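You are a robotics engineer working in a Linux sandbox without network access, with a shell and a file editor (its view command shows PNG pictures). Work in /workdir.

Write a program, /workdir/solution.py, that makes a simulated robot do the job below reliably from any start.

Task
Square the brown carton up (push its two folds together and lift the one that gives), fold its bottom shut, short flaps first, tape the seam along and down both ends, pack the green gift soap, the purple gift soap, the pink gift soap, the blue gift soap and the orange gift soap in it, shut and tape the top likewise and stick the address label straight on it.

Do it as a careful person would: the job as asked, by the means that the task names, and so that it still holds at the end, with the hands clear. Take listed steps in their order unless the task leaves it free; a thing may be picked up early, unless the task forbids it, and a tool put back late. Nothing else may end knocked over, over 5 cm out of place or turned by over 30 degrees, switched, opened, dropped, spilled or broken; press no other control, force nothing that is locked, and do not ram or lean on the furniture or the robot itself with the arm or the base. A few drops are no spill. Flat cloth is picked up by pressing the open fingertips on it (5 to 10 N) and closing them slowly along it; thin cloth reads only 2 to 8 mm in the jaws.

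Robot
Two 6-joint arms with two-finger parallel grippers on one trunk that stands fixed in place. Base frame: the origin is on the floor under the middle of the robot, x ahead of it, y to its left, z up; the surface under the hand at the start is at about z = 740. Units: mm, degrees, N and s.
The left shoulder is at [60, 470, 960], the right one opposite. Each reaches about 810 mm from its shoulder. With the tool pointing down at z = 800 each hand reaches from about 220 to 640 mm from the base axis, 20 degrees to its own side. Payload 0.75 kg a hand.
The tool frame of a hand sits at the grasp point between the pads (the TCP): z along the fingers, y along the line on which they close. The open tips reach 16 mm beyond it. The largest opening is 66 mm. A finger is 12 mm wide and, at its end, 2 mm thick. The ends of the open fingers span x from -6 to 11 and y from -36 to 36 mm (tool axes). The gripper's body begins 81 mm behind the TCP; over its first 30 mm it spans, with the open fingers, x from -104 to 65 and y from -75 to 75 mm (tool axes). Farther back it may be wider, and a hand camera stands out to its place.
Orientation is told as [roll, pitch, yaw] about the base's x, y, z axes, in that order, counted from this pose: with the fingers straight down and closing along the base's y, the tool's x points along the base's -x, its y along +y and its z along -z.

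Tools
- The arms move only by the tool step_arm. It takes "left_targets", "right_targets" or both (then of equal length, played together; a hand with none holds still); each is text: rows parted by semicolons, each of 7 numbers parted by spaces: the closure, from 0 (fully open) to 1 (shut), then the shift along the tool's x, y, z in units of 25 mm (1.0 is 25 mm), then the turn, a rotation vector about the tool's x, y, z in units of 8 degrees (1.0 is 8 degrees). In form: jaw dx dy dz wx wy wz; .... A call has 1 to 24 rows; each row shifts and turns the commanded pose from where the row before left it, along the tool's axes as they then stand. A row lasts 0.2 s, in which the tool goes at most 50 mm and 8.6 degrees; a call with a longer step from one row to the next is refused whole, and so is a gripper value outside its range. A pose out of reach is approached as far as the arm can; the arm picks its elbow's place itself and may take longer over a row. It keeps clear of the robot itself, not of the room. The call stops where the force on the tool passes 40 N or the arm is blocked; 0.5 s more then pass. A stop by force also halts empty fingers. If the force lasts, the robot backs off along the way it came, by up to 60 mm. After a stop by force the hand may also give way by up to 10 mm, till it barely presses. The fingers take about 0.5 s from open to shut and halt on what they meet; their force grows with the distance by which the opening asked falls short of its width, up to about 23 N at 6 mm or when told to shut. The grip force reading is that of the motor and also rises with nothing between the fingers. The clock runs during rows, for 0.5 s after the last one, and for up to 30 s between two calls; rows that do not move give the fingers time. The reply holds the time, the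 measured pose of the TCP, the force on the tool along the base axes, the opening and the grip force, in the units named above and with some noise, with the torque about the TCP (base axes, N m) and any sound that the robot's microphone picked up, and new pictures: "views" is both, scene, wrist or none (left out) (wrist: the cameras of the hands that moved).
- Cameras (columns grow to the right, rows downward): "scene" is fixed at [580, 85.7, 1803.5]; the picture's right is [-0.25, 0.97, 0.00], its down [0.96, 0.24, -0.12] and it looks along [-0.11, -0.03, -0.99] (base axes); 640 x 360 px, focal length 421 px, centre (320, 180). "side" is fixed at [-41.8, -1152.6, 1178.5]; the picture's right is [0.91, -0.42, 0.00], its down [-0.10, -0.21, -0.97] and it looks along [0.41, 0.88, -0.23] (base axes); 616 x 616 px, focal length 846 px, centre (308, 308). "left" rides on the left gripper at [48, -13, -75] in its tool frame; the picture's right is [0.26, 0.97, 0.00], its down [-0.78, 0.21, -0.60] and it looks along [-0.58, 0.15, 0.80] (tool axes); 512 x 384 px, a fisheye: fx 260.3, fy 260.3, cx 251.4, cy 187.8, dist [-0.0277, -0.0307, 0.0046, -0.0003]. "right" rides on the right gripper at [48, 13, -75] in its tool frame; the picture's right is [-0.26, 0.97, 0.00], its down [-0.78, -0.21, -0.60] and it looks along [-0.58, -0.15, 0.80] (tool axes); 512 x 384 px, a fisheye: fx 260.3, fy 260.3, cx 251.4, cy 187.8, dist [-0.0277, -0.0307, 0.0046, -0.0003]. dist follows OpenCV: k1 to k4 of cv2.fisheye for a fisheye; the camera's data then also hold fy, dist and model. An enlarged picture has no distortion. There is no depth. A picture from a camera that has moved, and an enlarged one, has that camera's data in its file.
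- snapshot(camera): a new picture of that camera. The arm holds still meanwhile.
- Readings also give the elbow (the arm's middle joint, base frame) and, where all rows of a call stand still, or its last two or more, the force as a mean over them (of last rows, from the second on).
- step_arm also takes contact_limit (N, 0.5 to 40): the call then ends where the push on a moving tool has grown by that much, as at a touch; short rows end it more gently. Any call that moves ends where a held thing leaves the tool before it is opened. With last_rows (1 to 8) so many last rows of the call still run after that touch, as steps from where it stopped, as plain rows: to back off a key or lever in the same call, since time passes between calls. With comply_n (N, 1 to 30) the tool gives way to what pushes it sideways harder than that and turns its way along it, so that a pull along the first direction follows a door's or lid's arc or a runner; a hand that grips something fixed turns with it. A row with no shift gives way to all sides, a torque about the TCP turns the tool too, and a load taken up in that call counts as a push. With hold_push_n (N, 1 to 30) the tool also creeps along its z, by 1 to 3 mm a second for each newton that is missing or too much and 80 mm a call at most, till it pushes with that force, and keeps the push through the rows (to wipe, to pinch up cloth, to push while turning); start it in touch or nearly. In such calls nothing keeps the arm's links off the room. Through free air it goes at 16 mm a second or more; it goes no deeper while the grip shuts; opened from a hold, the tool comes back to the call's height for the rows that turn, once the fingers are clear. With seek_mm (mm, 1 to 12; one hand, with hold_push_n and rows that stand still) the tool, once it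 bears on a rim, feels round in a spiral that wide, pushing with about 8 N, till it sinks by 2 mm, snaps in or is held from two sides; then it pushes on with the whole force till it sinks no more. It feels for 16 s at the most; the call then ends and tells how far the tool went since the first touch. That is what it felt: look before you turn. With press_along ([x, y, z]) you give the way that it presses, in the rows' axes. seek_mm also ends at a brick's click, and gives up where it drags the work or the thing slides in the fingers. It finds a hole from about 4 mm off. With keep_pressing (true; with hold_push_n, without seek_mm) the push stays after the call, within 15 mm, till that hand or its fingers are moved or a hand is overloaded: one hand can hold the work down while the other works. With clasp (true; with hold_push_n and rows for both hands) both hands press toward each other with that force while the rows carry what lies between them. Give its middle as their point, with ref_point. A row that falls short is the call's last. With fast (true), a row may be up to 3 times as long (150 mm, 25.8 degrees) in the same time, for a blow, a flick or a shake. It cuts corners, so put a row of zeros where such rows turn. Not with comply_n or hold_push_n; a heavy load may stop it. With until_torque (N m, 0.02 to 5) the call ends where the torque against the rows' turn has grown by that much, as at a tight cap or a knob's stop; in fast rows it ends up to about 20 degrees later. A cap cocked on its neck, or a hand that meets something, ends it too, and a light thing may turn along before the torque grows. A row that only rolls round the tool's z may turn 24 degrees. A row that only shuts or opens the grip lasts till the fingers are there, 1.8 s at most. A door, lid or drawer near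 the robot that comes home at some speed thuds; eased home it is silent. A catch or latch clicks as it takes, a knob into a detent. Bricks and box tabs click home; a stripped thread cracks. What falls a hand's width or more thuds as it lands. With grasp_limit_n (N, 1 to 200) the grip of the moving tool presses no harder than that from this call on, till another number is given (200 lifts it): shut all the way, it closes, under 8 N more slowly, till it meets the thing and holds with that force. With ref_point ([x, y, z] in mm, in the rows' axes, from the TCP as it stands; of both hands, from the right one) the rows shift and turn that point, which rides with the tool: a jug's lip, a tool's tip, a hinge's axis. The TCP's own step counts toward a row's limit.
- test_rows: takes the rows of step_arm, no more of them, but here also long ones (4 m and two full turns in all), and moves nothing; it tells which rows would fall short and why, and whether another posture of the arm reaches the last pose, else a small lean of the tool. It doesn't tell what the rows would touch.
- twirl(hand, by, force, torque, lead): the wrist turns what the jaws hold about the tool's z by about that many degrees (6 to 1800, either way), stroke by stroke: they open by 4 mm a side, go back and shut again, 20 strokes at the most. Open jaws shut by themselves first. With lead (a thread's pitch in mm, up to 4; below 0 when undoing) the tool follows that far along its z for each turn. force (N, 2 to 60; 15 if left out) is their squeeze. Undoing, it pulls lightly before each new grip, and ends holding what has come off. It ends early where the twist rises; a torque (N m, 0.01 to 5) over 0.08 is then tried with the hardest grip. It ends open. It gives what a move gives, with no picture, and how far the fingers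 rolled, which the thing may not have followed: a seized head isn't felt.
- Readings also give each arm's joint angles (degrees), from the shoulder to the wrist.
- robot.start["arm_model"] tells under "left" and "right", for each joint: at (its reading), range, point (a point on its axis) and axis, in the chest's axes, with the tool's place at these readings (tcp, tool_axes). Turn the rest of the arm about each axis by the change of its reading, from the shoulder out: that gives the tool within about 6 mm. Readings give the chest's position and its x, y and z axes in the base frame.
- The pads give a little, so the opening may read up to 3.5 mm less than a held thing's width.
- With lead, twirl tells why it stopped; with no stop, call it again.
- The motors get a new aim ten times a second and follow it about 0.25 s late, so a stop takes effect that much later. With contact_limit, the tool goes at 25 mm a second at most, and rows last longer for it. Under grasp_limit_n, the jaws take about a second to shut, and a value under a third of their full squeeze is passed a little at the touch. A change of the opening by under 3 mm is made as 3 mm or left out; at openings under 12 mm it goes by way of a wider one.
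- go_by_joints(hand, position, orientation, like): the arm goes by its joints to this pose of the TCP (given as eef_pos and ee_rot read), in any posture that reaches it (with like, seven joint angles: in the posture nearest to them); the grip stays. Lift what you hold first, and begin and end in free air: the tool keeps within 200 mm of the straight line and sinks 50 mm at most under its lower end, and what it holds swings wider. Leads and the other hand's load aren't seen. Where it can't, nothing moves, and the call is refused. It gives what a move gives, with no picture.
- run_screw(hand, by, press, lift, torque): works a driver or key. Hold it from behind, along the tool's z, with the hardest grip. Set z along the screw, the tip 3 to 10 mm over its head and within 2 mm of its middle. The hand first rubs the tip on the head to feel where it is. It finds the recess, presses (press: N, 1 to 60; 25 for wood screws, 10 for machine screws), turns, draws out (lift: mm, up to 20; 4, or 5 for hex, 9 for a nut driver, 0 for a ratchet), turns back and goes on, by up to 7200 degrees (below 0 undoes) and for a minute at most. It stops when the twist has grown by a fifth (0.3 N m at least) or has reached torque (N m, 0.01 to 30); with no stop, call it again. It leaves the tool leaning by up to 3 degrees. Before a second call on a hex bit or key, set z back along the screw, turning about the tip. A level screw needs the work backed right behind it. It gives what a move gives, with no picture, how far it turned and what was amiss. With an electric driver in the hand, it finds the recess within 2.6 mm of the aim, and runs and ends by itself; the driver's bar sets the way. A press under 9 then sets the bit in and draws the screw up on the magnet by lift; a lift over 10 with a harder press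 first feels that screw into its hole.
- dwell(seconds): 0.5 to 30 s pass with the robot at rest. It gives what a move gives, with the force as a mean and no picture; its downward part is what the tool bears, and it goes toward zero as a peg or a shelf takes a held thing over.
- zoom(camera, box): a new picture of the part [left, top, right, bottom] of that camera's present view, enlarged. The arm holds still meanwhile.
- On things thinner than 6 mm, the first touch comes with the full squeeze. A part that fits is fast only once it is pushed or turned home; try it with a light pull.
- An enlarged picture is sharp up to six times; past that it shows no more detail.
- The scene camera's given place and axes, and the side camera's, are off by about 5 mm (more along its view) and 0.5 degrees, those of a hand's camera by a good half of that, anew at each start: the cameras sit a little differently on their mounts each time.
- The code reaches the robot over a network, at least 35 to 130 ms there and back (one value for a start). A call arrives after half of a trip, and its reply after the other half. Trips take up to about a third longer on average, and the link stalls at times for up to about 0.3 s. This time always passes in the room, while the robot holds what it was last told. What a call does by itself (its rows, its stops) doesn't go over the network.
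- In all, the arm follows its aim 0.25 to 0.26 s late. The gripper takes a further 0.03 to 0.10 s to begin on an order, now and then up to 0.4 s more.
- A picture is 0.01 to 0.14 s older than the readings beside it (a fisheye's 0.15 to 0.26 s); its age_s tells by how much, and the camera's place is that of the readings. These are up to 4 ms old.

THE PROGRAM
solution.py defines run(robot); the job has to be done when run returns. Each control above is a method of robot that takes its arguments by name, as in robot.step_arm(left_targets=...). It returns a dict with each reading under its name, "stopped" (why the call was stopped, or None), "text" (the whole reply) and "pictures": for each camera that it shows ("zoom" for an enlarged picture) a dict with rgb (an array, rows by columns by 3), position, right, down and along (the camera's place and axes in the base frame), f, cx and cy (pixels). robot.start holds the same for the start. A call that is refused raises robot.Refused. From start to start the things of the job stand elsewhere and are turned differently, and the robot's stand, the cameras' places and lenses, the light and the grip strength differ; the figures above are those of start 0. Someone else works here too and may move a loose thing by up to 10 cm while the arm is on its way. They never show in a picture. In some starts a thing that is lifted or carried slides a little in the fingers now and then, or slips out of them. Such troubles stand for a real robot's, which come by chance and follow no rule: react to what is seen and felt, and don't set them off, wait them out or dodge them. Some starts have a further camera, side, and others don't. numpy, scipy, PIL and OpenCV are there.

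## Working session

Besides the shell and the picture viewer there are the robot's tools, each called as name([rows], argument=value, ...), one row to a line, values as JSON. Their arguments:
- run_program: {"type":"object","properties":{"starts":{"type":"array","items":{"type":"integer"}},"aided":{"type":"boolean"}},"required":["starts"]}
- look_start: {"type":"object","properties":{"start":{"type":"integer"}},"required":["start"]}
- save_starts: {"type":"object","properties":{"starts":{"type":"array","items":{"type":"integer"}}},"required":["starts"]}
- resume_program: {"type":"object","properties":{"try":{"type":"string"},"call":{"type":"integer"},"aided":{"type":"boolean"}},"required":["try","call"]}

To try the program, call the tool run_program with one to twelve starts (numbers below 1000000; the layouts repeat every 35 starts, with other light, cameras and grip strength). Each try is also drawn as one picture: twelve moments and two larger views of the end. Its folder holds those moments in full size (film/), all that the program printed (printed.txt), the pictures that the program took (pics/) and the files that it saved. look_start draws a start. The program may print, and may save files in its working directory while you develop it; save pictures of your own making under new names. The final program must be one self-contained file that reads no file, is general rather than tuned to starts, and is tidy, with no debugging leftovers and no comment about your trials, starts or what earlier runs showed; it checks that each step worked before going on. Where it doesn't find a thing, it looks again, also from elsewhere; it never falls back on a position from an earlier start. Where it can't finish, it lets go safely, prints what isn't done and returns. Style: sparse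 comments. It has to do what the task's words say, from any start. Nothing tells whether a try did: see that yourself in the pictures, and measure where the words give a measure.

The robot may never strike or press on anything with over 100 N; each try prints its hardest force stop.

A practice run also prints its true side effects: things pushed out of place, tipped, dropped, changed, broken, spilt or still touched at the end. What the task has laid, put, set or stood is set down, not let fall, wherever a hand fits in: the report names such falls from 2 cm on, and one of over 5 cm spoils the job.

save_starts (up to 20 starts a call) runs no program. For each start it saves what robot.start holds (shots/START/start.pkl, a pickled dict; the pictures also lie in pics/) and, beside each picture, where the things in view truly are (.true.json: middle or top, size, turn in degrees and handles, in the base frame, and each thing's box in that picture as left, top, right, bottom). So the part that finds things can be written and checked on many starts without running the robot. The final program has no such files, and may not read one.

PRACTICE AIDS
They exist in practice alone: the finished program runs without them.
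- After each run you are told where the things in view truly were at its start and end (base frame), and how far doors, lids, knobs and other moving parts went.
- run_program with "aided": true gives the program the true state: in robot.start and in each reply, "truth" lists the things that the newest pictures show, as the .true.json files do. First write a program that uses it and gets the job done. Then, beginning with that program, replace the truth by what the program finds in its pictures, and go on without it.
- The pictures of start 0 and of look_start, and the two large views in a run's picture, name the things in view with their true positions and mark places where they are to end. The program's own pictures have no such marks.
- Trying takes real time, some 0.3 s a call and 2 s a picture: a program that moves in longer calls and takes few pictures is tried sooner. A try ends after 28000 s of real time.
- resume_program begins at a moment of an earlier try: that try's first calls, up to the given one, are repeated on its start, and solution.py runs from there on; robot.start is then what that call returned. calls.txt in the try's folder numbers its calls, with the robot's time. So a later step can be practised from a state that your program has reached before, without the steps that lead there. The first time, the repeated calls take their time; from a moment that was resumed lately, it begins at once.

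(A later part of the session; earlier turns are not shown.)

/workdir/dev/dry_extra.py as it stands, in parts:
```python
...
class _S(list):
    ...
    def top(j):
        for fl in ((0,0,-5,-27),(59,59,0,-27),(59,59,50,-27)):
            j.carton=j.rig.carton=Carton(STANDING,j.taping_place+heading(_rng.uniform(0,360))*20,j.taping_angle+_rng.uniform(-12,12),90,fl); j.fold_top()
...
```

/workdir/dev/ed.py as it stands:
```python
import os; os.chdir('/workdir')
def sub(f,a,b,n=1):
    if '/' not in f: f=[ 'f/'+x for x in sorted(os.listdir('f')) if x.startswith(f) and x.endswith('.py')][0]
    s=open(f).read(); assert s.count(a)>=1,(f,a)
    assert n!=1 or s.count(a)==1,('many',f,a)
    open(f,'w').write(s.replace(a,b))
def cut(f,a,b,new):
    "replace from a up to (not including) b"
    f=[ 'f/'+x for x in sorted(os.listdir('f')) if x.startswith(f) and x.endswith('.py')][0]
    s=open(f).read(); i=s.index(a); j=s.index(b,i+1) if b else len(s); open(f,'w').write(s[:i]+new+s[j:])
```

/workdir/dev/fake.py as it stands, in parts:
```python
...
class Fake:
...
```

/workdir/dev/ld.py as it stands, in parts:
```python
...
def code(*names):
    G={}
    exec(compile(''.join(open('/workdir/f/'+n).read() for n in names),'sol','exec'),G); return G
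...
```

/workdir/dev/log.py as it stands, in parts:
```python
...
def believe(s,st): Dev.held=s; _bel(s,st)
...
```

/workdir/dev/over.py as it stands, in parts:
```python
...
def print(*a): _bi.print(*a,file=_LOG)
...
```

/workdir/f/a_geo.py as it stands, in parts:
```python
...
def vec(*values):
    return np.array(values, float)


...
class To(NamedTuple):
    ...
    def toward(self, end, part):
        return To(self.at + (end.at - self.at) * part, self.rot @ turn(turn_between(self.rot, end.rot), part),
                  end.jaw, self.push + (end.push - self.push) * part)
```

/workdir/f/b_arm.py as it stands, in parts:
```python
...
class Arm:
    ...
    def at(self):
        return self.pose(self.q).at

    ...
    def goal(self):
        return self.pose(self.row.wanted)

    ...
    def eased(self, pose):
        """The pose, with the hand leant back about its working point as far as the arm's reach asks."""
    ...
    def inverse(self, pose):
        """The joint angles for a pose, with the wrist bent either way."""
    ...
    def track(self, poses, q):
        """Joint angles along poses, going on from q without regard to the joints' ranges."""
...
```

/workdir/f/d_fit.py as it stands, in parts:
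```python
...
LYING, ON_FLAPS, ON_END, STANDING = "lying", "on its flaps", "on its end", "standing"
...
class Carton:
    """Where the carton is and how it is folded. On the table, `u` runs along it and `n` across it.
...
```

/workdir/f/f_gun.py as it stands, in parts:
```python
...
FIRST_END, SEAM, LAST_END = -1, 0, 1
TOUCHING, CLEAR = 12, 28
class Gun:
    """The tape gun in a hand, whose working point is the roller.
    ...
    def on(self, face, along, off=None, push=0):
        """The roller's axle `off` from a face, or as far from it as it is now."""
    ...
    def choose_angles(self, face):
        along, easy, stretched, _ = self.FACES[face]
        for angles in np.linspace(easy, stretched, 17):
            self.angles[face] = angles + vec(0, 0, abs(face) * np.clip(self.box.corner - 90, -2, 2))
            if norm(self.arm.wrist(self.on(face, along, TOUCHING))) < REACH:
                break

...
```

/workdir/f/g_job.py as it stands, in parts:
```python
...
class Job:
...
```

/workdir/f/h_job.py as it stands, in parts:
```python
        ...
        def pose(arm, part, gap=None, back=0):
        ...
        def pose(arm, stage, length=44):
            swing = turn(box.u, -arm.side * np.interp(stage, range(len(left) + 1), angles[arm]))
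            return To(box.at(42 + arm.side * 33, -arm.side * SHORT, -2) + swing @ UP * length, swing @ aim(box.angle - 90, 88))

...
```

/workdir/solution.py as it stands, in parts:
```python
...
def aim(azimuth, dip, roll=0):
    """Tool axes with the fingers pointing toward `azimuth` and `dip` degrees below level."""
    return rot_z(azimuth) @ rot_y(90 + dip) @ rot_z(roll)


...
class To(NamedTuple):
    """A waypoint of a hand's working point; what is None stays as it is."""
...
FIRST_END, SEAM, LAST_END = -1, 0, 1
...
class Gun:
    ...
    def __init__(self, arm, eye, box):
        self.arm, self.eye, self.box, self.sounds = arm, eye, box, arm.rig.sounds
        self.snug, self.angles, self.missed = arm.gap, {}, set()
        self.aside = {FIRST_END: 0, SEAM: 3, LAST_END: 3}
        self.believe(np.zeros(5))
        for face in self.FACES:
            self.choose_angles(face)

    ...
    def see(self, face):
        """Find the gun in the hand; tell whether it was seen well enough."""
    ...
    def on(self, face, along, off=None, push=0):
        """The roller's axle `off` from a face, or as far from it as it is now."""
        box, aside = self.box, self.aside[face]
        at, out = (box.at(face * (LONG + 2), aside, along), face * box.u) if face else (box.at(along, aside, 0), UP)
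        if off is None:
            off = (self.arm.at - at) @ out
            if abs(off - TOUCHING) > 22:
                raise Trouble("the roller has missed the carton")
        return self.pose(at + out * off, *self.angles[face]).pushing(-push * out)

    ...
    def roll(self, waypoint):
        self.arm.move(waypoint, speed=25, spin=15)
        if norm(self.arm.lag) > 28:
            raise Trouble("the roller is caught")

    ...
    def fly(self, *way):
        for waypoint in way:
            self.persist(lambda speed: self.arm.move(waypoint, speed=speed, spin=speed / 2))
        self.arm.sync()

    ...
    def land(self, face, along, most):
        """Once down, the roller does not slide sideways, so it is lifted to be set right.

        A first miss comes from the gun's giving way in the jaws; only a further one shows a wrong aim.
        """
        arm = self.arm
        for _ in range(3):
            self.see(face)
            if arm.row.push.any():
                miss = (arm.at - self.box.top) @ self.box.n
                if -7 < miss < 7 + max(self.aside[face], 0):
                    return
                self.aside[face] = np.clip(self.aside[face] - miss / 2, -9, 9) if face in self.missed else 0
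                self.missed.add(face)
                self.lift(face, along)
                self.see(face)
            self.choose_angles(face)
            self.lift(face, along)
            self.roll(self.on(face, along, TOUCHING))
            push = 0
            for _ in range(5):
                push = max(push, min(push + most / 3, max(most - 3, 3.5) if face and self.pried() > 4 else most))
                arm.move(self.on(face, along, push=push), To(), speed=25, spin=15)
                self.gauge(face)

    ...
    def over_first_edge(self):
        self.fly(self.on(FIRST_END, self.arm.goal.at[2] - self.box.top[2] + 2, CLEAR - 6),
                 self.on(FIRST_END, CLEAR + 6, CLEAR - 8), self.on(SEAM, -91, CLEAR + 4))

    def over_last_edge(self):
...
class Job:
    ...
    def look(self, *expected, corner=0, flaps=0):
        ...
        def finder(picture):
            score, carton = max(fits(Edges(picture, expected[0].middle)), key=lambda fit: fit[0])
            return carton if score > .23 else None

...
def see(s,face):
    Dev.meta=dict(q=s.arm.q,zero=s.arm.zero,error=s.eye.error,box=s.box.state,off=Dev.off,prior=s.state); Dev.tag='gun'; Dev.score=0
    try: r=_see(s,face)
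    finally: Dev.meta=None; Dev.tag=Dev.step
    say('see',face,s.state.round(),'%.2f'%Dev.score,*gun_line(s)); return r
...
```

```bash
cd /workdir && cat f/h_job.py f/i_run.py
```

```text
    # ----------------------------------------------------------------------------- turning it over

    def turn_over(self):
        if self.carton.stance == ON_FLAPS:
            self.clasp(Carton(ON_END, self.turning_place + vec(0, 30, 0), 90), self.carton.middle - self.carton.u * 15, 0)
        if self.carton.stance == ON_END:
            self.clasp(Carton(STANDING, self.turning_place, 90), self.carton.middle - self.carton.u * 24, 90)

    def put_back(self):
        """A carton that has strayed from the taping place is out of the gun's reach."""
        goal = self.carton.moved(self.taping_place, self.taping_angle)
        if not self.carton.is_near(goal):
            self.clasp(goal, self.carton.at(0, 0, -24), 0)

    def clasp(self, goal, middle, roll):
        """Carry the carton between the right hand's open tips and the left hand's shut ones; they can roll it, too."""
        box = self.carton
        tumble, dip, lift = (0, 63, 3) if goal.stance == box.stance else (90, 13, 22)

        def pose(arm, part, gap=None, back=0):
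            swing = (goal.angle - box.angle) * part
            at = middle - arm.side * box.n * (78 + back)
            way = To(at, turn(box.n, roll) @ aim(box.angle, dip), 0)
            if gap is not None:
                way = box.tumbled(box.top + (goal.top - box.top) * part, rot_z(swing) @ turn(box.n, -tumble * part), gap)(way)
            if arm is self.right:
                return way
            square = box.angle + swing + 180
            return To(way.at, aim(square + np.clip(wrap(bearing(way.at - arm.shoulder) - square), -25, 25), dip), 1)

        def carry(arm):
            steps = [(0, None)] + [(part, lift) for part in np.linspace(0, 1, 13)] + [(1, -1)]
            return [pose(arm, part, gap).pushing(7 * arm.side * heading(box.angle + (goal.angle - box.angle) * part))
                    for part, gap in steps]

        for arm in self.rig.arms:
            arm.approach(pose(arm, 0, back=30), *carry(arm), back=UP * 90)
        self.rig.move({arm: [pose(arm, 0, back=10)] for arm in self.rig.arms})
        self.rig.trim(*self.rig.arms)
        self.rig.move({arm: carry(arm)[:1] for arm in self.rig.arms}, speed=25)
        self.rig.move({arm: carry(arm)[1:] for arm in self.rig.arms}, speed=55, spin=20)
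        self.rig.move({arm: [pose(arm, 1, -1, 3).pushing(ZERO), pose(arm, 1, 5, 22)] for arm in self.rig.arms}, speed=40)
        self.rig.move({arm: [pose(arm, 1, 110, 40)] for arm in self.rig.arms})
        self.look(goal, corner=4, flaps=8)

    def drag(self, place, angle):
        """Slide the open carton by its near short flap."""
        box, arm = self.carton, self.left
        goal = box.moved(place, angle)
        if box.is_near(goal):
            return
        arm.tip = ZERO
        way = [To(box.at(LONG, 0, 36) * (1 - t) + goal.at(LONG, 0, 36) * t,
                  aim(box.angle + (goal.angle - box.angle) * t + 180, 80)) for t in np.linspace(0, 1, 7)]
        arm.approach(way[0].by(UP * 75).shut(.35), *way, back=UP * 20)
        arm.go(way[0])
        arm.grip(1, rows=4, grasp_limit_n=200)
        if not 1 < arm.gap < 8:
            raise Trouble("the flap is not in the jaws")
        arm.move(*way[1:], speed=50, spin=15)
        self.rig.follow({arm: way[-1:]}, tolerance=2.5)
        arm.move(To(jaw=.35, push=ZERO), To(), To())
        arm.shift(UP * 80)
        arm.empty()
        self.look(goal)

    def break_in(self):
        """The long flaps are too stiff at first to be folded without shifting the carton."""
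        self.splay((62, -20, 10), (58, 30, 30), SPLAYED)

    def spread(self):
        """Long flaps that stand upright would catch on the short ones."""
        left, right = self.carton.flaps[2:]
        if max(left, right) > -12:
            self.drag(self.packing_place, 90)
            self.splay((50, 22), (47 if right > -12 else 32, 27), (-19, -27))

    def splay(self, left, right, outcome):
        """Take each long flap in a hand and bend it outward through these angles."""
        box = self.carton
        angles = {arm: (-now if abs(now) > 12 else 7, *later)
                  for arm, now, later in zip(self.rig.arms, box.flaps[2:], (left, right))}

        def pose(arm, stage, length=44):
            swing = turn(box.u, -arm.side * np.interp(stage, range(len(left) + 1), angles[arm]))
            return To(box.at(42 + arm.side * 33, -arm.side * SHORT, -2) + swing @ UP * length, swing @ aim(box.angle - 90, 88))

        def bend(first, last):
            self.rig.move({arm: [pose(arm, stage) for stage in np.linspace(first, last, 9)[1:]]
                           for arm in self.rig.arms}, spin=20)

        for arm in self.rig.arms:
            arm.tip = ZERO
            arm.approach(pose(arm, 0, 115).shut(.3), *(pose(arm, stage / 2) for stage in range(5)), back=UP * 20)
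        self.rig.move({arm: [pose(arm, 0)] for arm in self.rig.arms})
        self.rig.trim(*self.rig.arms)
        self.rig.move({arm: [To(jaw=1)] * 4 for arm in self.rig.arms}, grasp_limit_n=200)
        if not all(1 < arm.gap < 8 for arm in self.rig.arms):
            raise Trouble("a flap is not in the jaws")
        for stage in range(1, len(left) + 1):
            bend(stage - 1, stage)
            self.rig.wait(2 if stage < len(left) else .5)
        self.rig.move({arm: [To(jaw=.45)] * 3 + [pose(arm, len(left), 115)] for arm in self.rig.arms})
        for arm in self.rig.arms:
            arm.shift(UP * 40)
            arm.empty()
        self.look(box.folded(*box.flaps[:2], *outcome), flaps=5)

    # ------------------------------------------------------------------------------------- packing

    def pack(self, colour):
        """After a slip the soap may lie lower, beside its board, or in the carton already."""
        self.rig.tuck()
        box, depth = self.carton, 7 if colour in self.inside_without else 2
        inside = self.eye.close_up(box.top, 300).colours(grid(box.at(0, 0, -50), box.angle, 60, 95, 3))
        inside = np.log(cv2.blur(inside, (3, 3)) + 10)
        change = norm(inside - self.inside_without.setdefault(colour, inside), axis=2)
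        try:
            self.find_soap(colour)
        except Trouble:
            if np.mean(change > .4) < .05:
                raise
        else:
            self.put_soap(colour, depth)
        del self.soaps[colour]

    def put_soap(self, colour, depth):
        box, arm = self.carton, self.left
        along, lean, rise = SLOTS[colour]

        def above(z, dip=75):
            return To(level(box.at(along, -22, 0), z), turn(box.n, lean) @ aim(box.angle + 180, dip))

        way = [above(955, 60), above(892, 73), above(830 + rise)]
        grip, dip = self.take_soap(colour, depth, way)
        try:
            arm.move(grip.by(UP * 45).shut(), grip.by(UP * 175).shut(), way[0], speed=150)
            self.rig.trim(arm)
            arm.move(*way[1:])
            with suppress(Trouble):
                arm.lower(above(753 + rise + 29 * cos(lean) + 25 * sin(abs(lean)) + 39 * sin(75 - dip)))
            if arm.at[2] > box.top[2] + 8:
                raise Trouble(f"the {colour} soap does not go into the carton")
        except Trouble:
            if 43 < arm.gap < 55:
                arm.move(To(level(arm.at, 955)), grip.by(UP * 175).shut(), grip.by(UP * 30).shut())
            raise
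        if not 43 < arm.gap < 55:
            raise Trouble(f"the {colour} soap slipped")
        arm.grip(.11)
        arm.load = 0
        arm.move(To(arm.goal.at - arm.rot[:, 2] * 20), *way[1::-1])
        arm.empty()
        self.look(box.folded(0, 0, *SPLAYED), flaps=8)

    def take_soap(self, colour, depth, way):
        """A soap that only a hand leant sideways can reach is drawn nearer first."""
        arm, soap = self.left, self.soaps[colour]
        arm.tip = ZERO
        grip, dip = self.soap_grip(soap, depth, way)
        arm.approach(grip.by(UP * 62), grip, grip.by(UP * 175), *way, back=UP * 53)
        seen = refined(self.eye.glance(arm), soap, SOAP, 14, 12)
        if not seen:
            raise Trouble(f"the {colour} soap is not under the hand")
        grip, slant = soap.carrying(grip, seen), abs(grip.rot[2, 1])
        arm.go(grip.by(UP * (24 + 33 * slant)), speed=60)
        arm.lower(grip.by(UP * 14 * slant))
        arm.move(grip, speed=25)
        arm.grip(1, rows=6, grasp_limit_n=16)
        if slant > .18 and norm(arm.wrist(grip)) > REACH - 30:
            nearer = 220 * slant * heading(bearing(arm.shoulder - seen.middle))
            arm.shift(nearer + UP * 3, speed=30)
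            arm.grip(0)
            arm.shift(-30 * grip.rot[:, 2], UP * 80)
            self.soaps[colour] = Thing(seen.middle + nearer, seen.angle)
            return self.take_soap(colour, depth, way)
        if not 48 < arm.gap < 55:
            raise Trouble(f"the {colour} soap is not well in the jaws")
        arm.load = .11
        return grip, dip

    def find_soap(self, colour):
        """The soap on the table that lies nearest to where this one was seen last."""
        def finder(picture):
            others = [soap.middle for name, soap in self.soaps.items() if name != colour]
            soaps = [soap for soap in find_soaps(picture, near, 270) if not self.carton.roof(soap.middle[None], -8).any()
                     and all(norm(soap.middle - other) > 12 for other in others)]
            return min(soaps, key=lambda soap: norm(soap.middle - near), default=None)

        near = self.soaps[colour].middle
        self.soaps[colour] = self.eye.find(f"the {colour} soap", finder, near, 320)

    def soap_grip(self, soap, depth, way):
        """The most upright grip across the soap that the arm can reach and carry on from."""
        def pose(azimuth, dip, side):
            upright = aim(azimuth, dip)
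            rot = upright @ turn(vec(1, 0, 0), side)
            return To(soap.at(0, 0, -min(depth, 13 - abs(side) / 2)) + (upright - rot) @ TIP, rot, 0)

        def cost(choice):
            grip = pose(*choice)
            outline = grip.at + HAND_OUTLINE @ grip.rot.T
            return (10 * max(norm(arm.wrist(grip)) - REACH, 0) + 60 * any(outline[:, 2] < self.carton.roof(outline, 6))
                    - choice[1] + 2 * abs(choice[2]) + 15 * grip.rot[1, 2])

        arm = self.left
        for choice in sorted(product((soap.angle, soap.angle + 180), (75, 68, 62, 56), (0, 8, -8, 15, -15, 22, -22)),
                             key=cost):
            grip = pose(*choice)
            if any(least > 8 for least, _ in arm.postures([grip.by(UP * 115), grip, grip.by(UP * 175), *way])):
                return grip, choice[1]
        raise Trouble("a soap is out of reach")

    # ---------------------------------------------------------------------------- folding the top

    def fold_top(self):
        """The soaps stop the short flaps at level, so they have to be held until a long flap is over them."""
        begun = self.carton.flaps[2] > 35 and self.carton.flaps[:2].min() > 45
        if self.carton.flaps[0] < 25:
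            self.spread()
            self.drag(self.taping_place, self.taping_angle)
        box, left, right, pose = self.carton, self.left, self.right, self.on_long_flap
        if not begun:
            self.hold_short_flaps()
            left.approach(pose(left, -32, 50, 22), pose(left, 85, 50), back=UP * 70)
            self.rig.follow({left: [pose(left, angle, 50) for angle in np.linspace(-30, 72, 8)]})
            right.shift(right.rot[:, 2] * -40, UP * 110 - box.n * 40)
            right.empty()
        else:
            left.approach(pose(left, 20, 50, 18), pose(left, 85, 50), back=UP * 70)
            self.rig.follow({left: [pose(left, 40, 50), pose(left, 56, 50)]})
        self.rig.follow({left: [pose(left, 72, 50), pose(left, 86, 50)]})
        left.move(self.brace().by(UP * 3).pushing(-3 * UP), speed=60)
        left.hold_down(self.brace(), 16)
        right.approach(pose(right, -32, off=22), pose(right, 85), back=UP * 70 - box.u * 20)
        self.rig.follow({right: [pose(right, angle) for angle in np.linspace(-30, 86, 9)]})
        self.leave_long_flaps()

    def hold_short_flaps(self):
        """Each hand folds one in; then the right hand's open fingers wedge between the two."""
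        box, left, right = self.carton, self.left, self.right

        def pose(arm, angle):
            length = np.interp(angle, (40, 100), (48, 56 if arm is right else 38))
            at = (box.at(-arm.side * LONG, -10, -6)
                  + flap_point(arm.side * box.u, max(angle, 0), length, np.interp(angle, (-20, 0, 90), (25, 8, 2))))
            if arm is left:
                return To(at, aim(box.angle - 90, 47), 1)
            return To(at, frame(tan(15) * box.n - UP, box.u), 0)

        right.tip = vec(0, -33, 16)
        for arm in self.rig.arms:
            arm.approach(pose(arm, -20), pose(arm, 50), pose(arm, 100), back=UP * 80)
        self.rig.follow({arm: [pose(arm, angle) for angle in np.linspace(0, 100, 7)] for arm in self.rig.arms})
        right.tip = TIP
        self.rig.follow({right: [To(box.at(along, -10, -18)) for along in (-13, -5)]}, tolerance=3)
        right.move(To(box.at(-4, -10, -26), push=-14 * UP))
        left.shift(box.u * 55 + UP * 55, box.n * 30 + UP * 60)

    # ----------------------------------------------------------------------------------- labelling

    def stick_label(self):
        untouched = self.pinch is None
        if untouched or not self.label_at(self.label_place()):
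            if untouched or self.label_at(self.label, 120):
                self.put_back()
                self.take_label()
            self.lay_label()
        self.press_label()

    def label_place(self, up=1):
        return Thing(self.carton.at(0, LABEL_ACROSS, up), self.carton.angle - 90)

    def label_at(self, place, span=35):
        return find_label(self.eye.close_up(place.middle, 2 * span + 170), place.middle, span, place.angle)

    def take_label(self):
        """Pinch the corner that juts out over the feeder, and peel the label off."""
        label, arm = self.find_label(self.label.middle, 120), self.right
        arm.empty()
        arm.tip = ZERO
        grips = [To(label.at(*LABEL_GRIP, 2), frame(aim(label.angle + azimuth, 16)[:, 2], UP), .65)
                 for azimuth in range(75, 100, 5)]
        starts = [grip.by(-50 * grip.rot[:, 2]) for grip in grips]
        arm.travel(starts[1].by(UP * 130), starts[1], grips[1])
        start = arm.first_allowed(starts)
        grip = start.by(50 * start.rot[:, 2])
        arm.go(start)
        arm.go(grip, speed=40)
        arm.grip(1, rows=5, grasp_limit_n=200)
        self.label, self.pinch = label, grip.shut()
        arm.held = np.array([(label.at(a, b) - grip.at) @ grip.rot for a in (-57, 57) for b in (-38, 38)])
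        arm.shift(UP * 20, UP * 50 - heading(label.angle) * 10, speed=30)
        arm.shift(UP * 100)

    def lay_label(self):
        """Lay it beside the seam, far end first; fix that end and hold it down while the jaws peel themselves off."""
        box, arm, other, above = self.carton, self.right, self.left, self.label_place(47)
        arm.tip = ZERO
        hover = self.label.carrying(self.pinch, above)
        hover = hover._replace(rot=turn(box.n, -10) @ hover.rot)
        pin = To(box.at(-25, LABEL_ACROSS, 0), self.brace().rot, 1)
        other.travel(pin.by(UP * 100 + box.n * 120), pin)
        arm.approach(hover, hover.by(-UP * 35), back=UP * 95)
        laid = self.straighten_label(Thing(above.at(*LABEL_GRIP), above.angle)).by(-UP * 35)
        arm.go(laid.by(UP * 20), laid, speed=30)
        other.go(pin.by(UP * 30))
        for across in (20, -14):
            other.dab(pin.by(box.n * across - box.u * 19))
        other.move(pin.by(UP * 10), pin.pushing(-8 * UP), speed=30)
        arm.grip(.85)
        arm.move(arm.first_allowed(To(laid.at - 36 * box.n, turn(box.u, dip) @ laid.rot) for dip in (12, 18, 24)), speed=25)
        arm.grip(1)
        other.shift(UP * 40, UP * 50 + box.n * 110)
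        arm.shift(UP * 110)
        self.look()
        if not self.label_at(self.label_place()):
            raise Trouble("the label has not stayed on the carton")

    def straighten_label(self, goal):
        """The label may have swung round in the jaws; give the hand's pose that has its pinched corner at `goal`."""
        arm = self.right
        for _ in range(3):
            held = refined(self.eye.close_up(self.carton.top, 300), goal, drooping_label(arm.at[2]), 20, 45)
            if not held:
                raise Trouble("the label is not in the jaws")
            straight = held.carrying(arm.pose(arm.q), goal)
            if abs(held.angle - goal.angle) < 12:
                return straight
            arm.go(straight, speed=30, spin=15)
        raise Trouble("the label cannot be held straight")

    def press_label(self):
        box, arm, place = self.carton, self.right, self.label_place()
        arm.empty()
        label = self.find_label(place.middle, 35, place.angle)
        dabs = [To(label.at(along, across), aim(box.angle, 72), 1) for along, across in (
            (0, 0), (0, 26), (-44, 26), (-44, 0), (-44, -24), (0, -24), (44, -24), (44, 0), (44, 26))]
        arm.approach(dabs[0].by(UP * 15), *dabs, back=UP * 90)
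        for dab in dabs:
            arm.dab(dab)
        arm.shift(UP * 90)
        self.look()
        if abs(self.find_label(label.middle, 35, label.angle).angle - self.label_place().angle) > 6:
            raise Trouble("the label is askew")


def flap_point(inward, angle, length, off):
    """From a flap's hinge to a point `off` outside its face, when it is folded in by `angle`."""
    return length * (inward * sin(angle) + UP * cos(angle)) + off * (UP * sin(angle) - inward * cos(angle))


SPLAYED = (-4, -29)
SLOTS = dict(zip(WRAPPERS, ((-52, -20, 0), (52, 20, 0), (0, 0, 0), (-50, -18, 30), (50, 18, 30))))
LABEL_GRIP, LABEL_ACROSS = (-49, -24), -32


def run(robot):
    job = Job(robot)
    steps = job.steps()
    for index, (_, step) in enumerate(steps):
        try:
            job.attempt(step)
        except Trouble as trouble:
            with suppress(Trouble):
                job.rig.tuck()
            print(f"Giving up: {trouble}. Not done:", "; ".join(name for name, _ in steps[index:]))
            return
    print("The carton is packed, taped and labelled.")
```

```bash
cd /workdir/dev && cat > t_ole.py <<'E'
from ld import *
from fake import Fake
import os
G=code(*sorted(f for f in os.listdir('/workdir/f') if f.endswith('.py'))); globals().update(G)
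r=Fake(18,G); j=Job(r); arm=j.right
for stance in (STANDING,ON_FLAPS):
  box=Carton(stance,(374,-77),52,91)
  for nod in (0,10,16,22,30):
    gun=Gun(arm,j.eye,box); gun.believe(vec(nod,2,0,0,0))
    for f in gun.FACES: gun.choose_angles(f)
    way=[gun.on(SEAM,103,CLEAR+4),gun.pose(box.at(118,0,CLEAR),25,4,0),gun.on(LAST_END,12,CLEAR),gun.on(LAST_END,-16,CLEAR),gun.on(LAST_END,-60,12)]
    q=arm.inverse(arm.eased(way[0]))[0]
    fine=way[:1]+[a.toward(b,t) for a,b in zip(way,way[1:]) for t in np.linspace(0,1,9)[1:]]
    P=arm.track(fine,q)
    print(stance[:5],nod,gun.angles[LAST_END],'q4',P[::4,3].round(),'q5',P[::4,4].round(),'q6',P[::8,5].round())
E
python3 t_ole.py
```

```text
stand 0 [61.  0.  3.] q4 [ 38. -17. -51. -61. -69. -70. -70. -71. -71.] q5 [37. 37. 56. 72. 84. 84. 83. 81. 79.] q6 [-25.  42.  32.  36.  43.]
stand 10 [61.  0.  3.] q4 [ 54. -32. -65. -72. -77. -78. -78. -80. -81.] q5 [24. 23. 47. 62. 74. 74. 73. 72. 71.] q6 [-41.  56.  41.  45.  52.]
stand 16 [61.  0.  3.] q4 [ 76. -53. -76. -80. -83. -84. -85. -86. -88.] q5 [17. 17. 43. 58. 69. 69. 69. 68. 67.] q6 [-61.  66.  47.  51.  59.]
stand 22 [61.  0.  3.] q4 [110.  91.  91.  91.  90.  89.  88.  86.  84.] q5 [ 15. -14. -41. -54. -65. -65. -65. -65. -64.] q6 [ -95. -102. -127. -123. -115.]
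stand 30 [61.  0.  3.] q4 [150. 229. 252. 257. 259. 258. 257. 254. 252.] q5 [21. 20. 41. 52. 60. 61. 61. 62. 62.] q6 [-134. -264. -297. -293. -285.]
on it 0 [61.  0.  3.] q4 [ 30. -13. -45. -58. -70. -70. -69. -69. -70.] q5 [48. 51. 66. 78. 85. 85. 85. 84. 82.] q6 [-14.  31.  25.  28.  34.]
on it 10 [61.  0.  3.] q4 [ 36. -21. -55. -66. -75. -75. -76. -77. -78.] q5 [34. 36. 54. 67. 77. 76. 76. 74. 73.] q6 [-20.  40.  30.  35.  43.]
on it 16 [61.  0.  3.] q4 [ 44. -30. -63. -73. -79. -80. -81. -83. -84.] q5 [25. 27. 48. 61. 71. 70. 70. 69. 68.] q6 [-27.  48.  36.  40.  49.]
on it 22 [61.  0.  3.] q4 [ 59. -46. -74. -80. -85. -86. -87. -90. -92.] q5 [17. 20. 43. 56. 65. 65. 65. 64. 64.] q6 [-42.  58.  42.  46.  55.]
on it 30 [61.  0.  3.] q4 [111.  94.  89.  87.  85.  84.  82.  80.  77.] q5 [ 11. -15. -38. -50. -59. -59. -59. -59. -60.] q6 [ -93. -106. -130. -125. -116.]
```

```bash
cd /workdir && python3 - <<'E'
import re,glob,numpy as np
R=[]
for D in sorted(sum((glob.glob(f'runs/{r}_start*') for r in ('133','134','14[0-3]','152')),[])):
    try: L=open(D+'/log.txt').readlines()
    except: continue
    new=False
    for l in L:
        if 'end take_gun' in l: new=True
        m=re.search(r'see -1 \[(.*?)\] (\S+) goal.*true \[(.*?)\] \[(.*?)\]',l)
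        if m and new: R.append((float(m[2]),D[5:],m[1],m[4])); new=False
for r in sorted(R)[:16]: print(r)
print(len(R),np.percentile([r[0] for r in R],[5,25,50,75]))
E
grep -h TROUBLE runs/1[345]?_start*/log.txt | sed 's/^#[0-9]* TROUBLE //; s/ \[.*//' | sort | uniq -c | sort -rn | head -30
```

```text
(0.23, '152_start193', ' 9.  2.  0. -4. -4.', ' 5. -5. -3.')
(0.24, '143_start143', ' 5.  1.  0. -4. -3.', '2. 0. 1.')
(0.27, '152_start193', ' 2.  2.  0. -4. -4.', ' 1. -0.  0.')
(0.28, '152_start193', ' 3.  2.  0. -4. -4.', '1. 0. 0.')
(0.29, '152_start193', ' 2.  2.  0. -4. -4.', ' 2. -0.  0.')
(0.31, '142_start168', ' 2.  1.  0. -4. -1.', ' 1. -0. -1.')
(0.31, '152_start193', ' 1.  0.  0. -4. -3.', ' 0. -0.  1.')
(0.31, '152_start194', ' 1.  1.  0. -4. -4.', ' 1. -1. -0.')
(0.32, '142_start173', ' 1.  1.  0. -3. -4.', '0. 0. 1.')
(0.33, '133_start104', '-1.  1.  0. -4.  1.', '-1.  1.  1.')
(0.33, '133_start119', ' 0.  0.  0. -1.  1.', '-0. -0.  0.')
(0.33, '152_start192', ' 0.  0.  0.  3. -0.', ' 0.  1. -0.')
(0.33, '152_start193', ' 1.  2.  0. -4. -1.', '-1.  1.  1.')
(0.34, '152_start194', '-2. -0.  0. -2. -3.', '-2.  0.  0.')
(0.35, '133_start104', ' 0.  1.  0. -4.  2.', '-1.  1.  1.')
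(0.35, '142_start147', ' 1.  1.  0. -3. -3.', ' 1.  0. -0.')
141 [0.31 0.38 0.46 0.54]
      9 the roller is caught
      8 the carton was not found
      7 something is in the left hand's way
      6 the carton is caught or has slipped from under the finger
      5 stopped in row 6 (left hand): the held thing left the tool; the commanded pose is now the measured one
      5 stopped in row 5 (left hand): the held thing left the tool; the commanded pose is now the measured one
      4 the right hand cannot reach
      4 the gun does not sit well in the jaws
      4 stopped in row 3 (right hand): the held thing left the tool; the commanded pose is now the measured one
      4 a flap is not in the jaws
      3 the tape gun was not found
      3 the roller has missed the carton
      3 the right wrist cannot turn that way
      3 the pink soap is not under the hand
      3 stopped in row 4 (right hand): the force on the tool passed its limit at 40 N (the readings are from after the stop); the commanded pose is now the me
      2 the blue soap is not well in the jaws
      2 stopped in row 9 (right hand): the held thing left the tool; the commanded pose is now the measured one
      2 stopped in row 8 (left hand): the held thing left the tool; the commanded pose is now the measured one
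      2 stopped in row 1 (right hand): the force on the tool passed its limit at 40 N (the readings are from after the stop); the commanded pose is now the me
      2 something is in the right hand's way
      1 the pink soap is not well in the jaws
      1 the orange soap is not well in the jaws
      1 the orange soap is not under the hand
      1 the carton is not square
      1 stopped in row 7 (right hand): the held thing left the tool; the commanded pose is now the measured one
      1 stopped in row 7 (left hand): the held thing left the tool; the commanded pose is now the measured one
      1 stopped in row 5 (right hand): the force on the tool passed its limit at 40 N (the readings are from after the stop); the commanded pose is now the me
      1 stopped in row 4 (left hand): the held thing left the tool; the commanded pose is now the measured one
      1 stopped in row 3 (right hand): the force on the tool passed its limit at 40 N (the readings are from after the stop); the commanded pose is now the me
      1 stopped in row 12 (right hand): the held thing left the tool; the commanded pose is now the measured one
```

```bash
cd /workdir/dev && python3 - <<'E'
from ed import *
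sub('g',"return carton if score > .23 else None","return carton if score > (.23 if self.carton else .16) else None")
sub('f',"""        A first miss comes from the gun's giving way in the jaws; only a further one shows a wrong aim.
        \"\"\"
        arm = self.arm
        for _ in range(3):
            self.see(face)
""","""        A first miss comes from the gun's giving way in the jaws; only a further one shows a wrong aim.
        A gun that nods as it lands on the first end bears on the table with its roll.
        \"\"\"
        arm = self.arm
        for _ in range(3):
            nod = self.state[0]
            self.see(face)
""")
sub('f',"""                self.missed.add(face)
""","""                self.missed.add(face)
                if face == FIRST_END and self.state[0] > nod + 3.5:
                    self.raised[face] = min(self.raised[face] + 7, 11)
""")
sub('f',"""        self.aside = {FIRST_END: 0, SEAM: 3, LAST_END: 3}
""","""        self.aside, self.raised = {FIRST_END: 0, SEAM: 3, LAST_END: 3}, dict.fromkeys(self.FACES, 0)
""")
sub('f',"""        box, aside = self.box, self.aside[face]
""","""        box, aside, along = self.box, self.aside[face], along + self.raised[face]
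""")
sub('f',"""        self.fly(self.on(FIRST_END, self.arm.goal.at[2] - self.box.top[2] + 2, CLEAR - 6),
                 self.on(FIRST_END, CLEAR + 6, CLEAR - 8), self.on(SEAM, -91, CLEAR + 4))
""","""        reached = self.arm.goal.at[2] - self.on(FIRST_END, 0, 0).at[2]
        self.fly(self.on(FIRST_END, reached + 2, CLEAR - 6), self.on(FIRST_END, CLEAR + 6, CLEAR - 8),
                 self.on(SEAM, -91, CLEAR + 4))
""")
sub('h',"for along in (-13, -5)]}","for along in (-15, -7)]}")
sub('h',"To(box.at(-4, -10, -26), push","To(box.at(-6, -10, -26), push")
E
cd /workdir/dev && OMP_NUM_THREADS=1 timeout 280 python3 dry2.py 18 20 2>&1 | cut -c1-250; cd /workdir && cat f/*.py > solution.py && python3 -c "import solution" && python3 -m pyflakes solution.py 2>/dev/null; wc -l solution.py
```

```text
18 t1101 take_label.r:deck-4 lay_label.r:deck-5 | | near lift_fold21 fold_short_21 run_tape28 hold_short_28 fold_top28 lay_label27 
20 t1100 lay_label.r:deck-4 | | near lift_fold21 fold_short_21 run_tape28 hold_short_28 fold_top28 lay_label24 
1999 solution.py
```

run_program(starts=[193,195,197,198,199,200,201,202,203,205,206,207])

```text
start 193: the program ran to its end; ended at 1680 s after 1111 calls; force stops 3, the hardest at 40 N; side effects: tape gun is still touched; picture: runs/153_start193/film.png
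truly, at the start (base frame, mm): brown carton middle [345.0, 71.0, 742.0], turned -87.0 degrees; green gift soap middle [391.0, 398.0, 764.0], turned -86.0 degrees; brown carton inside top [306.0, 69.0, 818.0], turned -87.0 degrees; purple gift soap middle [393.0, 288.0, 764.0], turned -93.0 degrees; pink gift soap middle [476.0, 399.0, 764.0], turned -91.0 degrees; blue gift soap middle [478.0, 289.0, 764.0], turned -84.0 degrees; orange gift soap middle [562.0, 345.0, 764.0], turned -87.0 degrees; address label middle [331.0, -425.0, 824.0], turned -93.0 degrees; brown carton back bottom flap middle [270.0, -83.0, 751.0], turned to 0.0 degrees (shut 90.0, open 0.0); soap board middle [477.0, 344.0, 744.0], turned -89.0 degrees; brown carton back wall middle [353.0, -78.0, 751.0], turned to 178.0 degrees (shut 90.0, open 0.0); brown carton front bottom flap middle [262.0, 67.0, 742.0], turned to 0.0 degrees (shut 90.0, open 0.0); brown carton left bottom flap middle [264.0, 102.0, 748.0], turned to 0.0 degrees (shut 90.0, open 0.0); brown carton left wall middle [344.0, 106.0, 748.0], turned to 2.0 degrees (shut 90.0, open 0.0); brown carton back top flap middle [437.0, -74.0, 751.0], turned to 0.0 degrees (shut 90.0, open 0.0); brown carton front top flap middle [429.0, 76.0, 742.0], turned to 0.0 degrees (shut 90.0, open 0.0)
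truly, at the end (base frame, mm): brown carton middle [340.0, -148.0, 787.0], turned 141.0 degrees; green gift soap middle [422.0, -148.0, 762.0], turned -128.0 degrees; brown carton inside top [388.0, -88.0, 748.0], turned 141.0 degrees; purple gift soap middle [320.0, -64.0, 762.0], turned -128.0 degrees; pink gift soap middle [370.0, -106.0, 758.0], turned -129.0 degrees; blue gift soap middle [417.0, -137.0, 792.0], turned -128.0 degrees; orange gift soap middle [332.0, -70.0, 792.0], turned -129.0 degrees; address label middle [331.0, -428.0, 824.0], turned -92.0 degrees; label feeder middle [357.0, -429.0, 786.0], turned -92.0 degrees
truly, parts that move: brown carton back bottom flap turns from 90 (shut) to 0 (open) degrees: 0 at the start, -1.6 to 90.5 on the way, 90 at the end; brown carton back wall turns from 90 (shut) to 0 (open) degrees: 178 at the start, 45 to 178 on the way, 90.3 at the end; brown carton front bottom flap turns from 90 (shut) to 0 (open) degrees: 0 at the start, -5.6 to 90.5 on the way, 90 at the end; brown carton left bottom flap turns from 90 (shut) to 0 (open) degrees: 0 at the start, 0 to 155.4 on the way, 89.7 at the end; brown carton left wall turns from 90 (shut) to 0 (open) degrees: 2 at the start, 2 to 135 on the way, 89.7 at the end; brown carton back top flap turns from 90 (shut) to 0 (open) degrees: 0 at the start, -57.3 to 90.3 on the way, 90.3 at the end; brown carton front top flap turns from 90 (shut) to 0 (open) degrees: 0 at the start, -52.4 to 90.3 on the way, 89.5 at the end; brown carton left top flap turns from 90 (shut) to 0 (open) degrees: 0 at the start, 0 to 105.8 on the way, 90 at the end
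Trying again: stopped in row 4 (right hand): the held thing left the tool; the commanded pose is now the measured one
Trying again: stopped in row 1 (right hand): the force on the tool passed its limit at 40 N (the readings are from after the stop); the commanded pose is now the measured one
Trying again: stopped in row 1 (right hand): the force on the tool passed its limit at 40 N (the readings are from after the stop); the commanded pose is now the measured one
Giving up: stopped in row 1 (right hand): the force on the tool passed its limit at 40 N (the readings are from after the stop); the commanded pose is now the measured one. Not done: tape the top; stick the label on

start 195: the program ran to its end; ended at 1528 s after 914 calls; force stops 0; side effects: none; picture: runs/153_start195/film.png
truly, at the start (base frame, mm): green gift soap middle [615.0, 306.0, 764.0], turned 100.0 degrees; brown carton inside top [438.0, 70.0, 818.0], turned -85.0 degrees; purple gift soap middle [602.0, 415.0, 764.0], turned 93.0 degrees; pink gift soap middle [531.0, 296.0, 764.0], turned 95.0 degrees; blue gift soap middle [518.0, 405.0, 764.0], turned 102.0 degrees; orange gift soap middle [440.0, 340.0, 764.0], turned 99.0 degrees; address label middle [371.0, -438.0, 824.0], turned -89.0 degrees; brown carton back bottom flap middle [408.0, -83.0, 751.0], turned to 0.0 degrees (shut 90.0, open 0.0); brown carton front bottom flap middle [394.0, 66.0, 742.0], turned to 0.0 degrees (shut 90.0, open 0.0); brown carton right bottom flap middle [415.0, -118.0, 744.0], turned to -0.0 degrees (shut 90.0, open 0.0); brown carton left bottom flap middle [395.0, 101.0, 748.0], turned to 0.0 degrees (shut 90.0, open 0.0); brown carton back wall middle [491.0, -76.0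, 751.0], turned to 178.0 degrees (shut 90.0, open 0.0); soap board middle [524.0, 350.0, 744.0], turned 97.0 degrees; brown carton right wall middle [494.0, -111.0, 744.0], turned to 2.0 degrees (shut 90.0, open 0.0); brown carton left wall middle [474.0, 108.0, 748.0], turned to 2.0 degrees (shut 90.0, open 0.0); brown carton back top flap middle [575.0, -68.0, 751.0], turned to 0.0 degrees (shut 90.0, open 0.0)
truly, at the end (base frame, mm): brown carton middle [343.0, -150.0, 787.0], turned 137.0 degrees; green gift soap middle [420.0, -159.0, 762.0], turned 45.0 degrees; brown carton inside top [395.0, -94.0, 748.0], turned 137.0 degrees; purple gift soap middle [330.0, -70.0, 762.0], turned 46.0 degrees; pink gift soap middle [377.0, -111.0, 758.0], turned 47.0 degrees; blue gift soap middle [414.0, -149.0, 792.0], turned 40.0 degrees; orange gift soap middle [334.0, -78.0, 792.0], turned 51.0 degrees; address label middle [370.0, -115.0, 835.0], turned -133.0 degrees
truly, parts that move: brown carton back bottom flap turns from 90 (shut) to 0 (open) degrees: 0 at the start, -1.8 to 90.3 on the way, 90 at the end; brown carton front bottom flap turns from 90 (shut) to 0 (open) degrees: 0 at the start, -5.6 to 90.3 on the way, 90 at the end; brown carton right bottom flap turns from 90 (shut) to 0 (open) degrees: -0 at the start, -0 to 149.1 on the way, 89.7 at the end; brown carton left bottom flap turns from 90 (shut) to 0 (open) degrees: 0 at the start, 0 to 150.6 on the way, 89.7 at the end; brown carton back wall turns from 90 (shut) to 0 (open) degrees: 178 at the start, 45 to 178 on the way, 92.4 at the end; brown carton right wall turns from 90 (shut) to 0 (open) degrees: 2 at the start, 2 to 135 on the way, 87.6 at the end; brown carton left wall turns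 from 90 (shut) to 0 (open) degrees: 2 at the start, 2 to 135 on the way, 87.6 at the end; brown carton back top flap turns from 90 (shut) to 0 (open) degrees: 0 at the start, -56.5 to 90.3 on the way, 90.1 at the end
The carton is packed, taped and labelled.

start 197: the program ran to its end; ended at 1597 s after 942 calls; force stops 0; side effects: none; picture: runs/153_start197/film.png
truly, at the start (base frame, mm): brown carton middle [441.0, 105.0, 742.0], turned -68.0 degrees; green gift soap middle [533.0, 450.0, 764.0], turned -75.0 degrees; brown carton inside top [404.0, 90.0, 818.0], turned -68.0 degrees; purple gift soap middle [556.0, 342.0, 764.0], turned -82.0 degrees; pink gift soap middle [616.0, 468.0, 764.0], turned -80.0 degrees; blue gift soap middle [639.0, 360.0, 764.0], turned -73.0 degrees; orange gift soap middle [711.0, 432.0, 764.0], turned -76.0 degrees; address label middle [419.0, -387.0, 824.0], turned -90.0 degrees; brown carton back bottom flap middle [420.0, -66.0, 751.0], turned to 0.0 degrees (shut 90.0, open 0.0); brown carton front bottom flap middle [363.0, 73.0, 742.0], turned to 0.0 degrees (shut 90.0, open 0.0); brown carton left bottom flap middle [353.0, 107.0, 748.0], turned to 0.0 degrees (shut 90.0, open 0.0); brown carton back wall middle [498.0, -34.0, 751.0], turned to 178.0 degrees (shut 90.0, open 0.0); brown carton left wall middle [427.0, 137.0, 748.0], turned to 2.0 degrees (shut 90.0, open 0.0); brown carton back top flap middle [575.0, -2.0, 751.0], turned to 0.0 degrees (shut 90.0, open 0.0); brown carton front top flap middle [518.0, 137.0, 742.0], turned to 0.0 degrees (shut 90.0, open 0.0); brown carton left top flap middle [501.0, 168.0, 748.0], turned to 0.0 degrees (shut 90.0, open 0.0)
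truly, at the end (base frame, mm): brown carton middle [377.0, -117.0, 787.0], turned 141.0 degrees; green gift soap middle [451.0, -117.0, 762.0], turned -136.0 degrees; brown carton inside top [425.0, -58.0, 748.0], turned 141.0 degrees; purple gift soap middle [347.0, -29.0, 762.0], turned -125.0 degrees; pink gift soap middle [402.0, -75.0, 758.0], turned -129.0 degrees; blue gift soap middle [447.0, -102.0, 792.0], turned -128.0 degrees; orange gift soap middle [361.0, -32.0, 792.0], turned -130.0 degrees; address label middle [404.0, -87.0, 835.0], turned -129.0 degrees
truly, parts that move: brown carton back bottom flap turns from 90 (shut) to 0 (open) degrees: 0 at the start, -3.9 to 90.3 on the way, 90 at the end; brown carton front bottom flap turns from 90 (shut) to 0 (open) degrees: 0 at the start, -5.8 to 90.4 on the way, 90 at the end; brown carton left bottom flap turns from 90 (shut) to 0 (open) degrees: 0 at the start, 0 to 156.3 on the way, 89.7 at the end; brown carton back wall turns from 90 (shut) to 0 (open) degrees: 178 at the start, 45 to 178 on the way, 92.3 at the end; brown carton left wall turns from 90 (shut) to 0 (open) degrees: 2 at the start, 2 to 135 on the way, 87.7 at the end; brown carton back top flap turns from 90 (shut) to 0 (open) degrees: 0 at the start, -59.7 to 90.3 on the way, 90.2 at the end; brown carton front top flap turns from 90 (shut) to 0 (open) degrees: 0 at the start, -55.4 to 90.3 on the way, 90.3 at the end; brown carton left top flap turns from 90 (shut) to 0 (open) degrees: 0 at the start, 0 to 105.7 on the way, 89.9 at the end
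Trying again: something is in the left hand's way
Trying again: a long flap stands up
The carton is packed, taped and labelled.

start 198: the program ran to its end; ended at 369 s after 179 calls; force stops 0; side effects: none; picture: runs/153_start198/film.png
truly, at the start (base frame, mm): brown carton middle [462.0, 94.0, 742.0], turned -92.0 degrees; green gift soap middle [341.0, 414.0, 764.0], turned -78.0 degrees; brown carton inside top [422.0, 95.0, 818.0], turned -92.0 degrees; purple gift soap middle [358.0, 305.0, 764.0], turned -85.0 degrees; pink gift soap middle [425.0, 427.0, 764.0], turned -83.0 degrees; blue gift soap middle [442.0, 318.0, 764.0], turned -76.0 degrees; orange gift soap middle [518.0, 385.0, 764.0], turned -79.0 degrees; address label middle [364.0, -382.0, 824.0], turned -91.0 degrees; brown carton back bottom flap middle [372.0, -53.0, 751.0], turned to 0.0 degrees (shut 90.0, open 0.0); brown carton front bottom flap middle [378.0, 97.0, 742.0], turned to 0.0 degrees (shut 90.0, open 0.0); brown carton back wall middle [456.0, -56.0, 751.0], turned to 178.0 degrees (shut 90.0, open 0.0); brown carton left bottom flap middle [383.0, 132.0, 748.0], turned to 0.0 degrees (shut 90.0, open 0.0); soap board middle [434.0, 372.0, 744.0], turned -81.0 degrees; brown carton left wall middle [463.0, 129.0, 748.0], turned to 2.0 degrees (shut 90.0, open 0.0); brown carton back top flap middle [540.0, -59.0, 751.0], turned to 0.0 degrees (shut 90.0, open 0.0); brown carton front top flap middle [545.0, 91.0, 742.0], turned to 0.0 degrees (shut 90.0, open 0.0)
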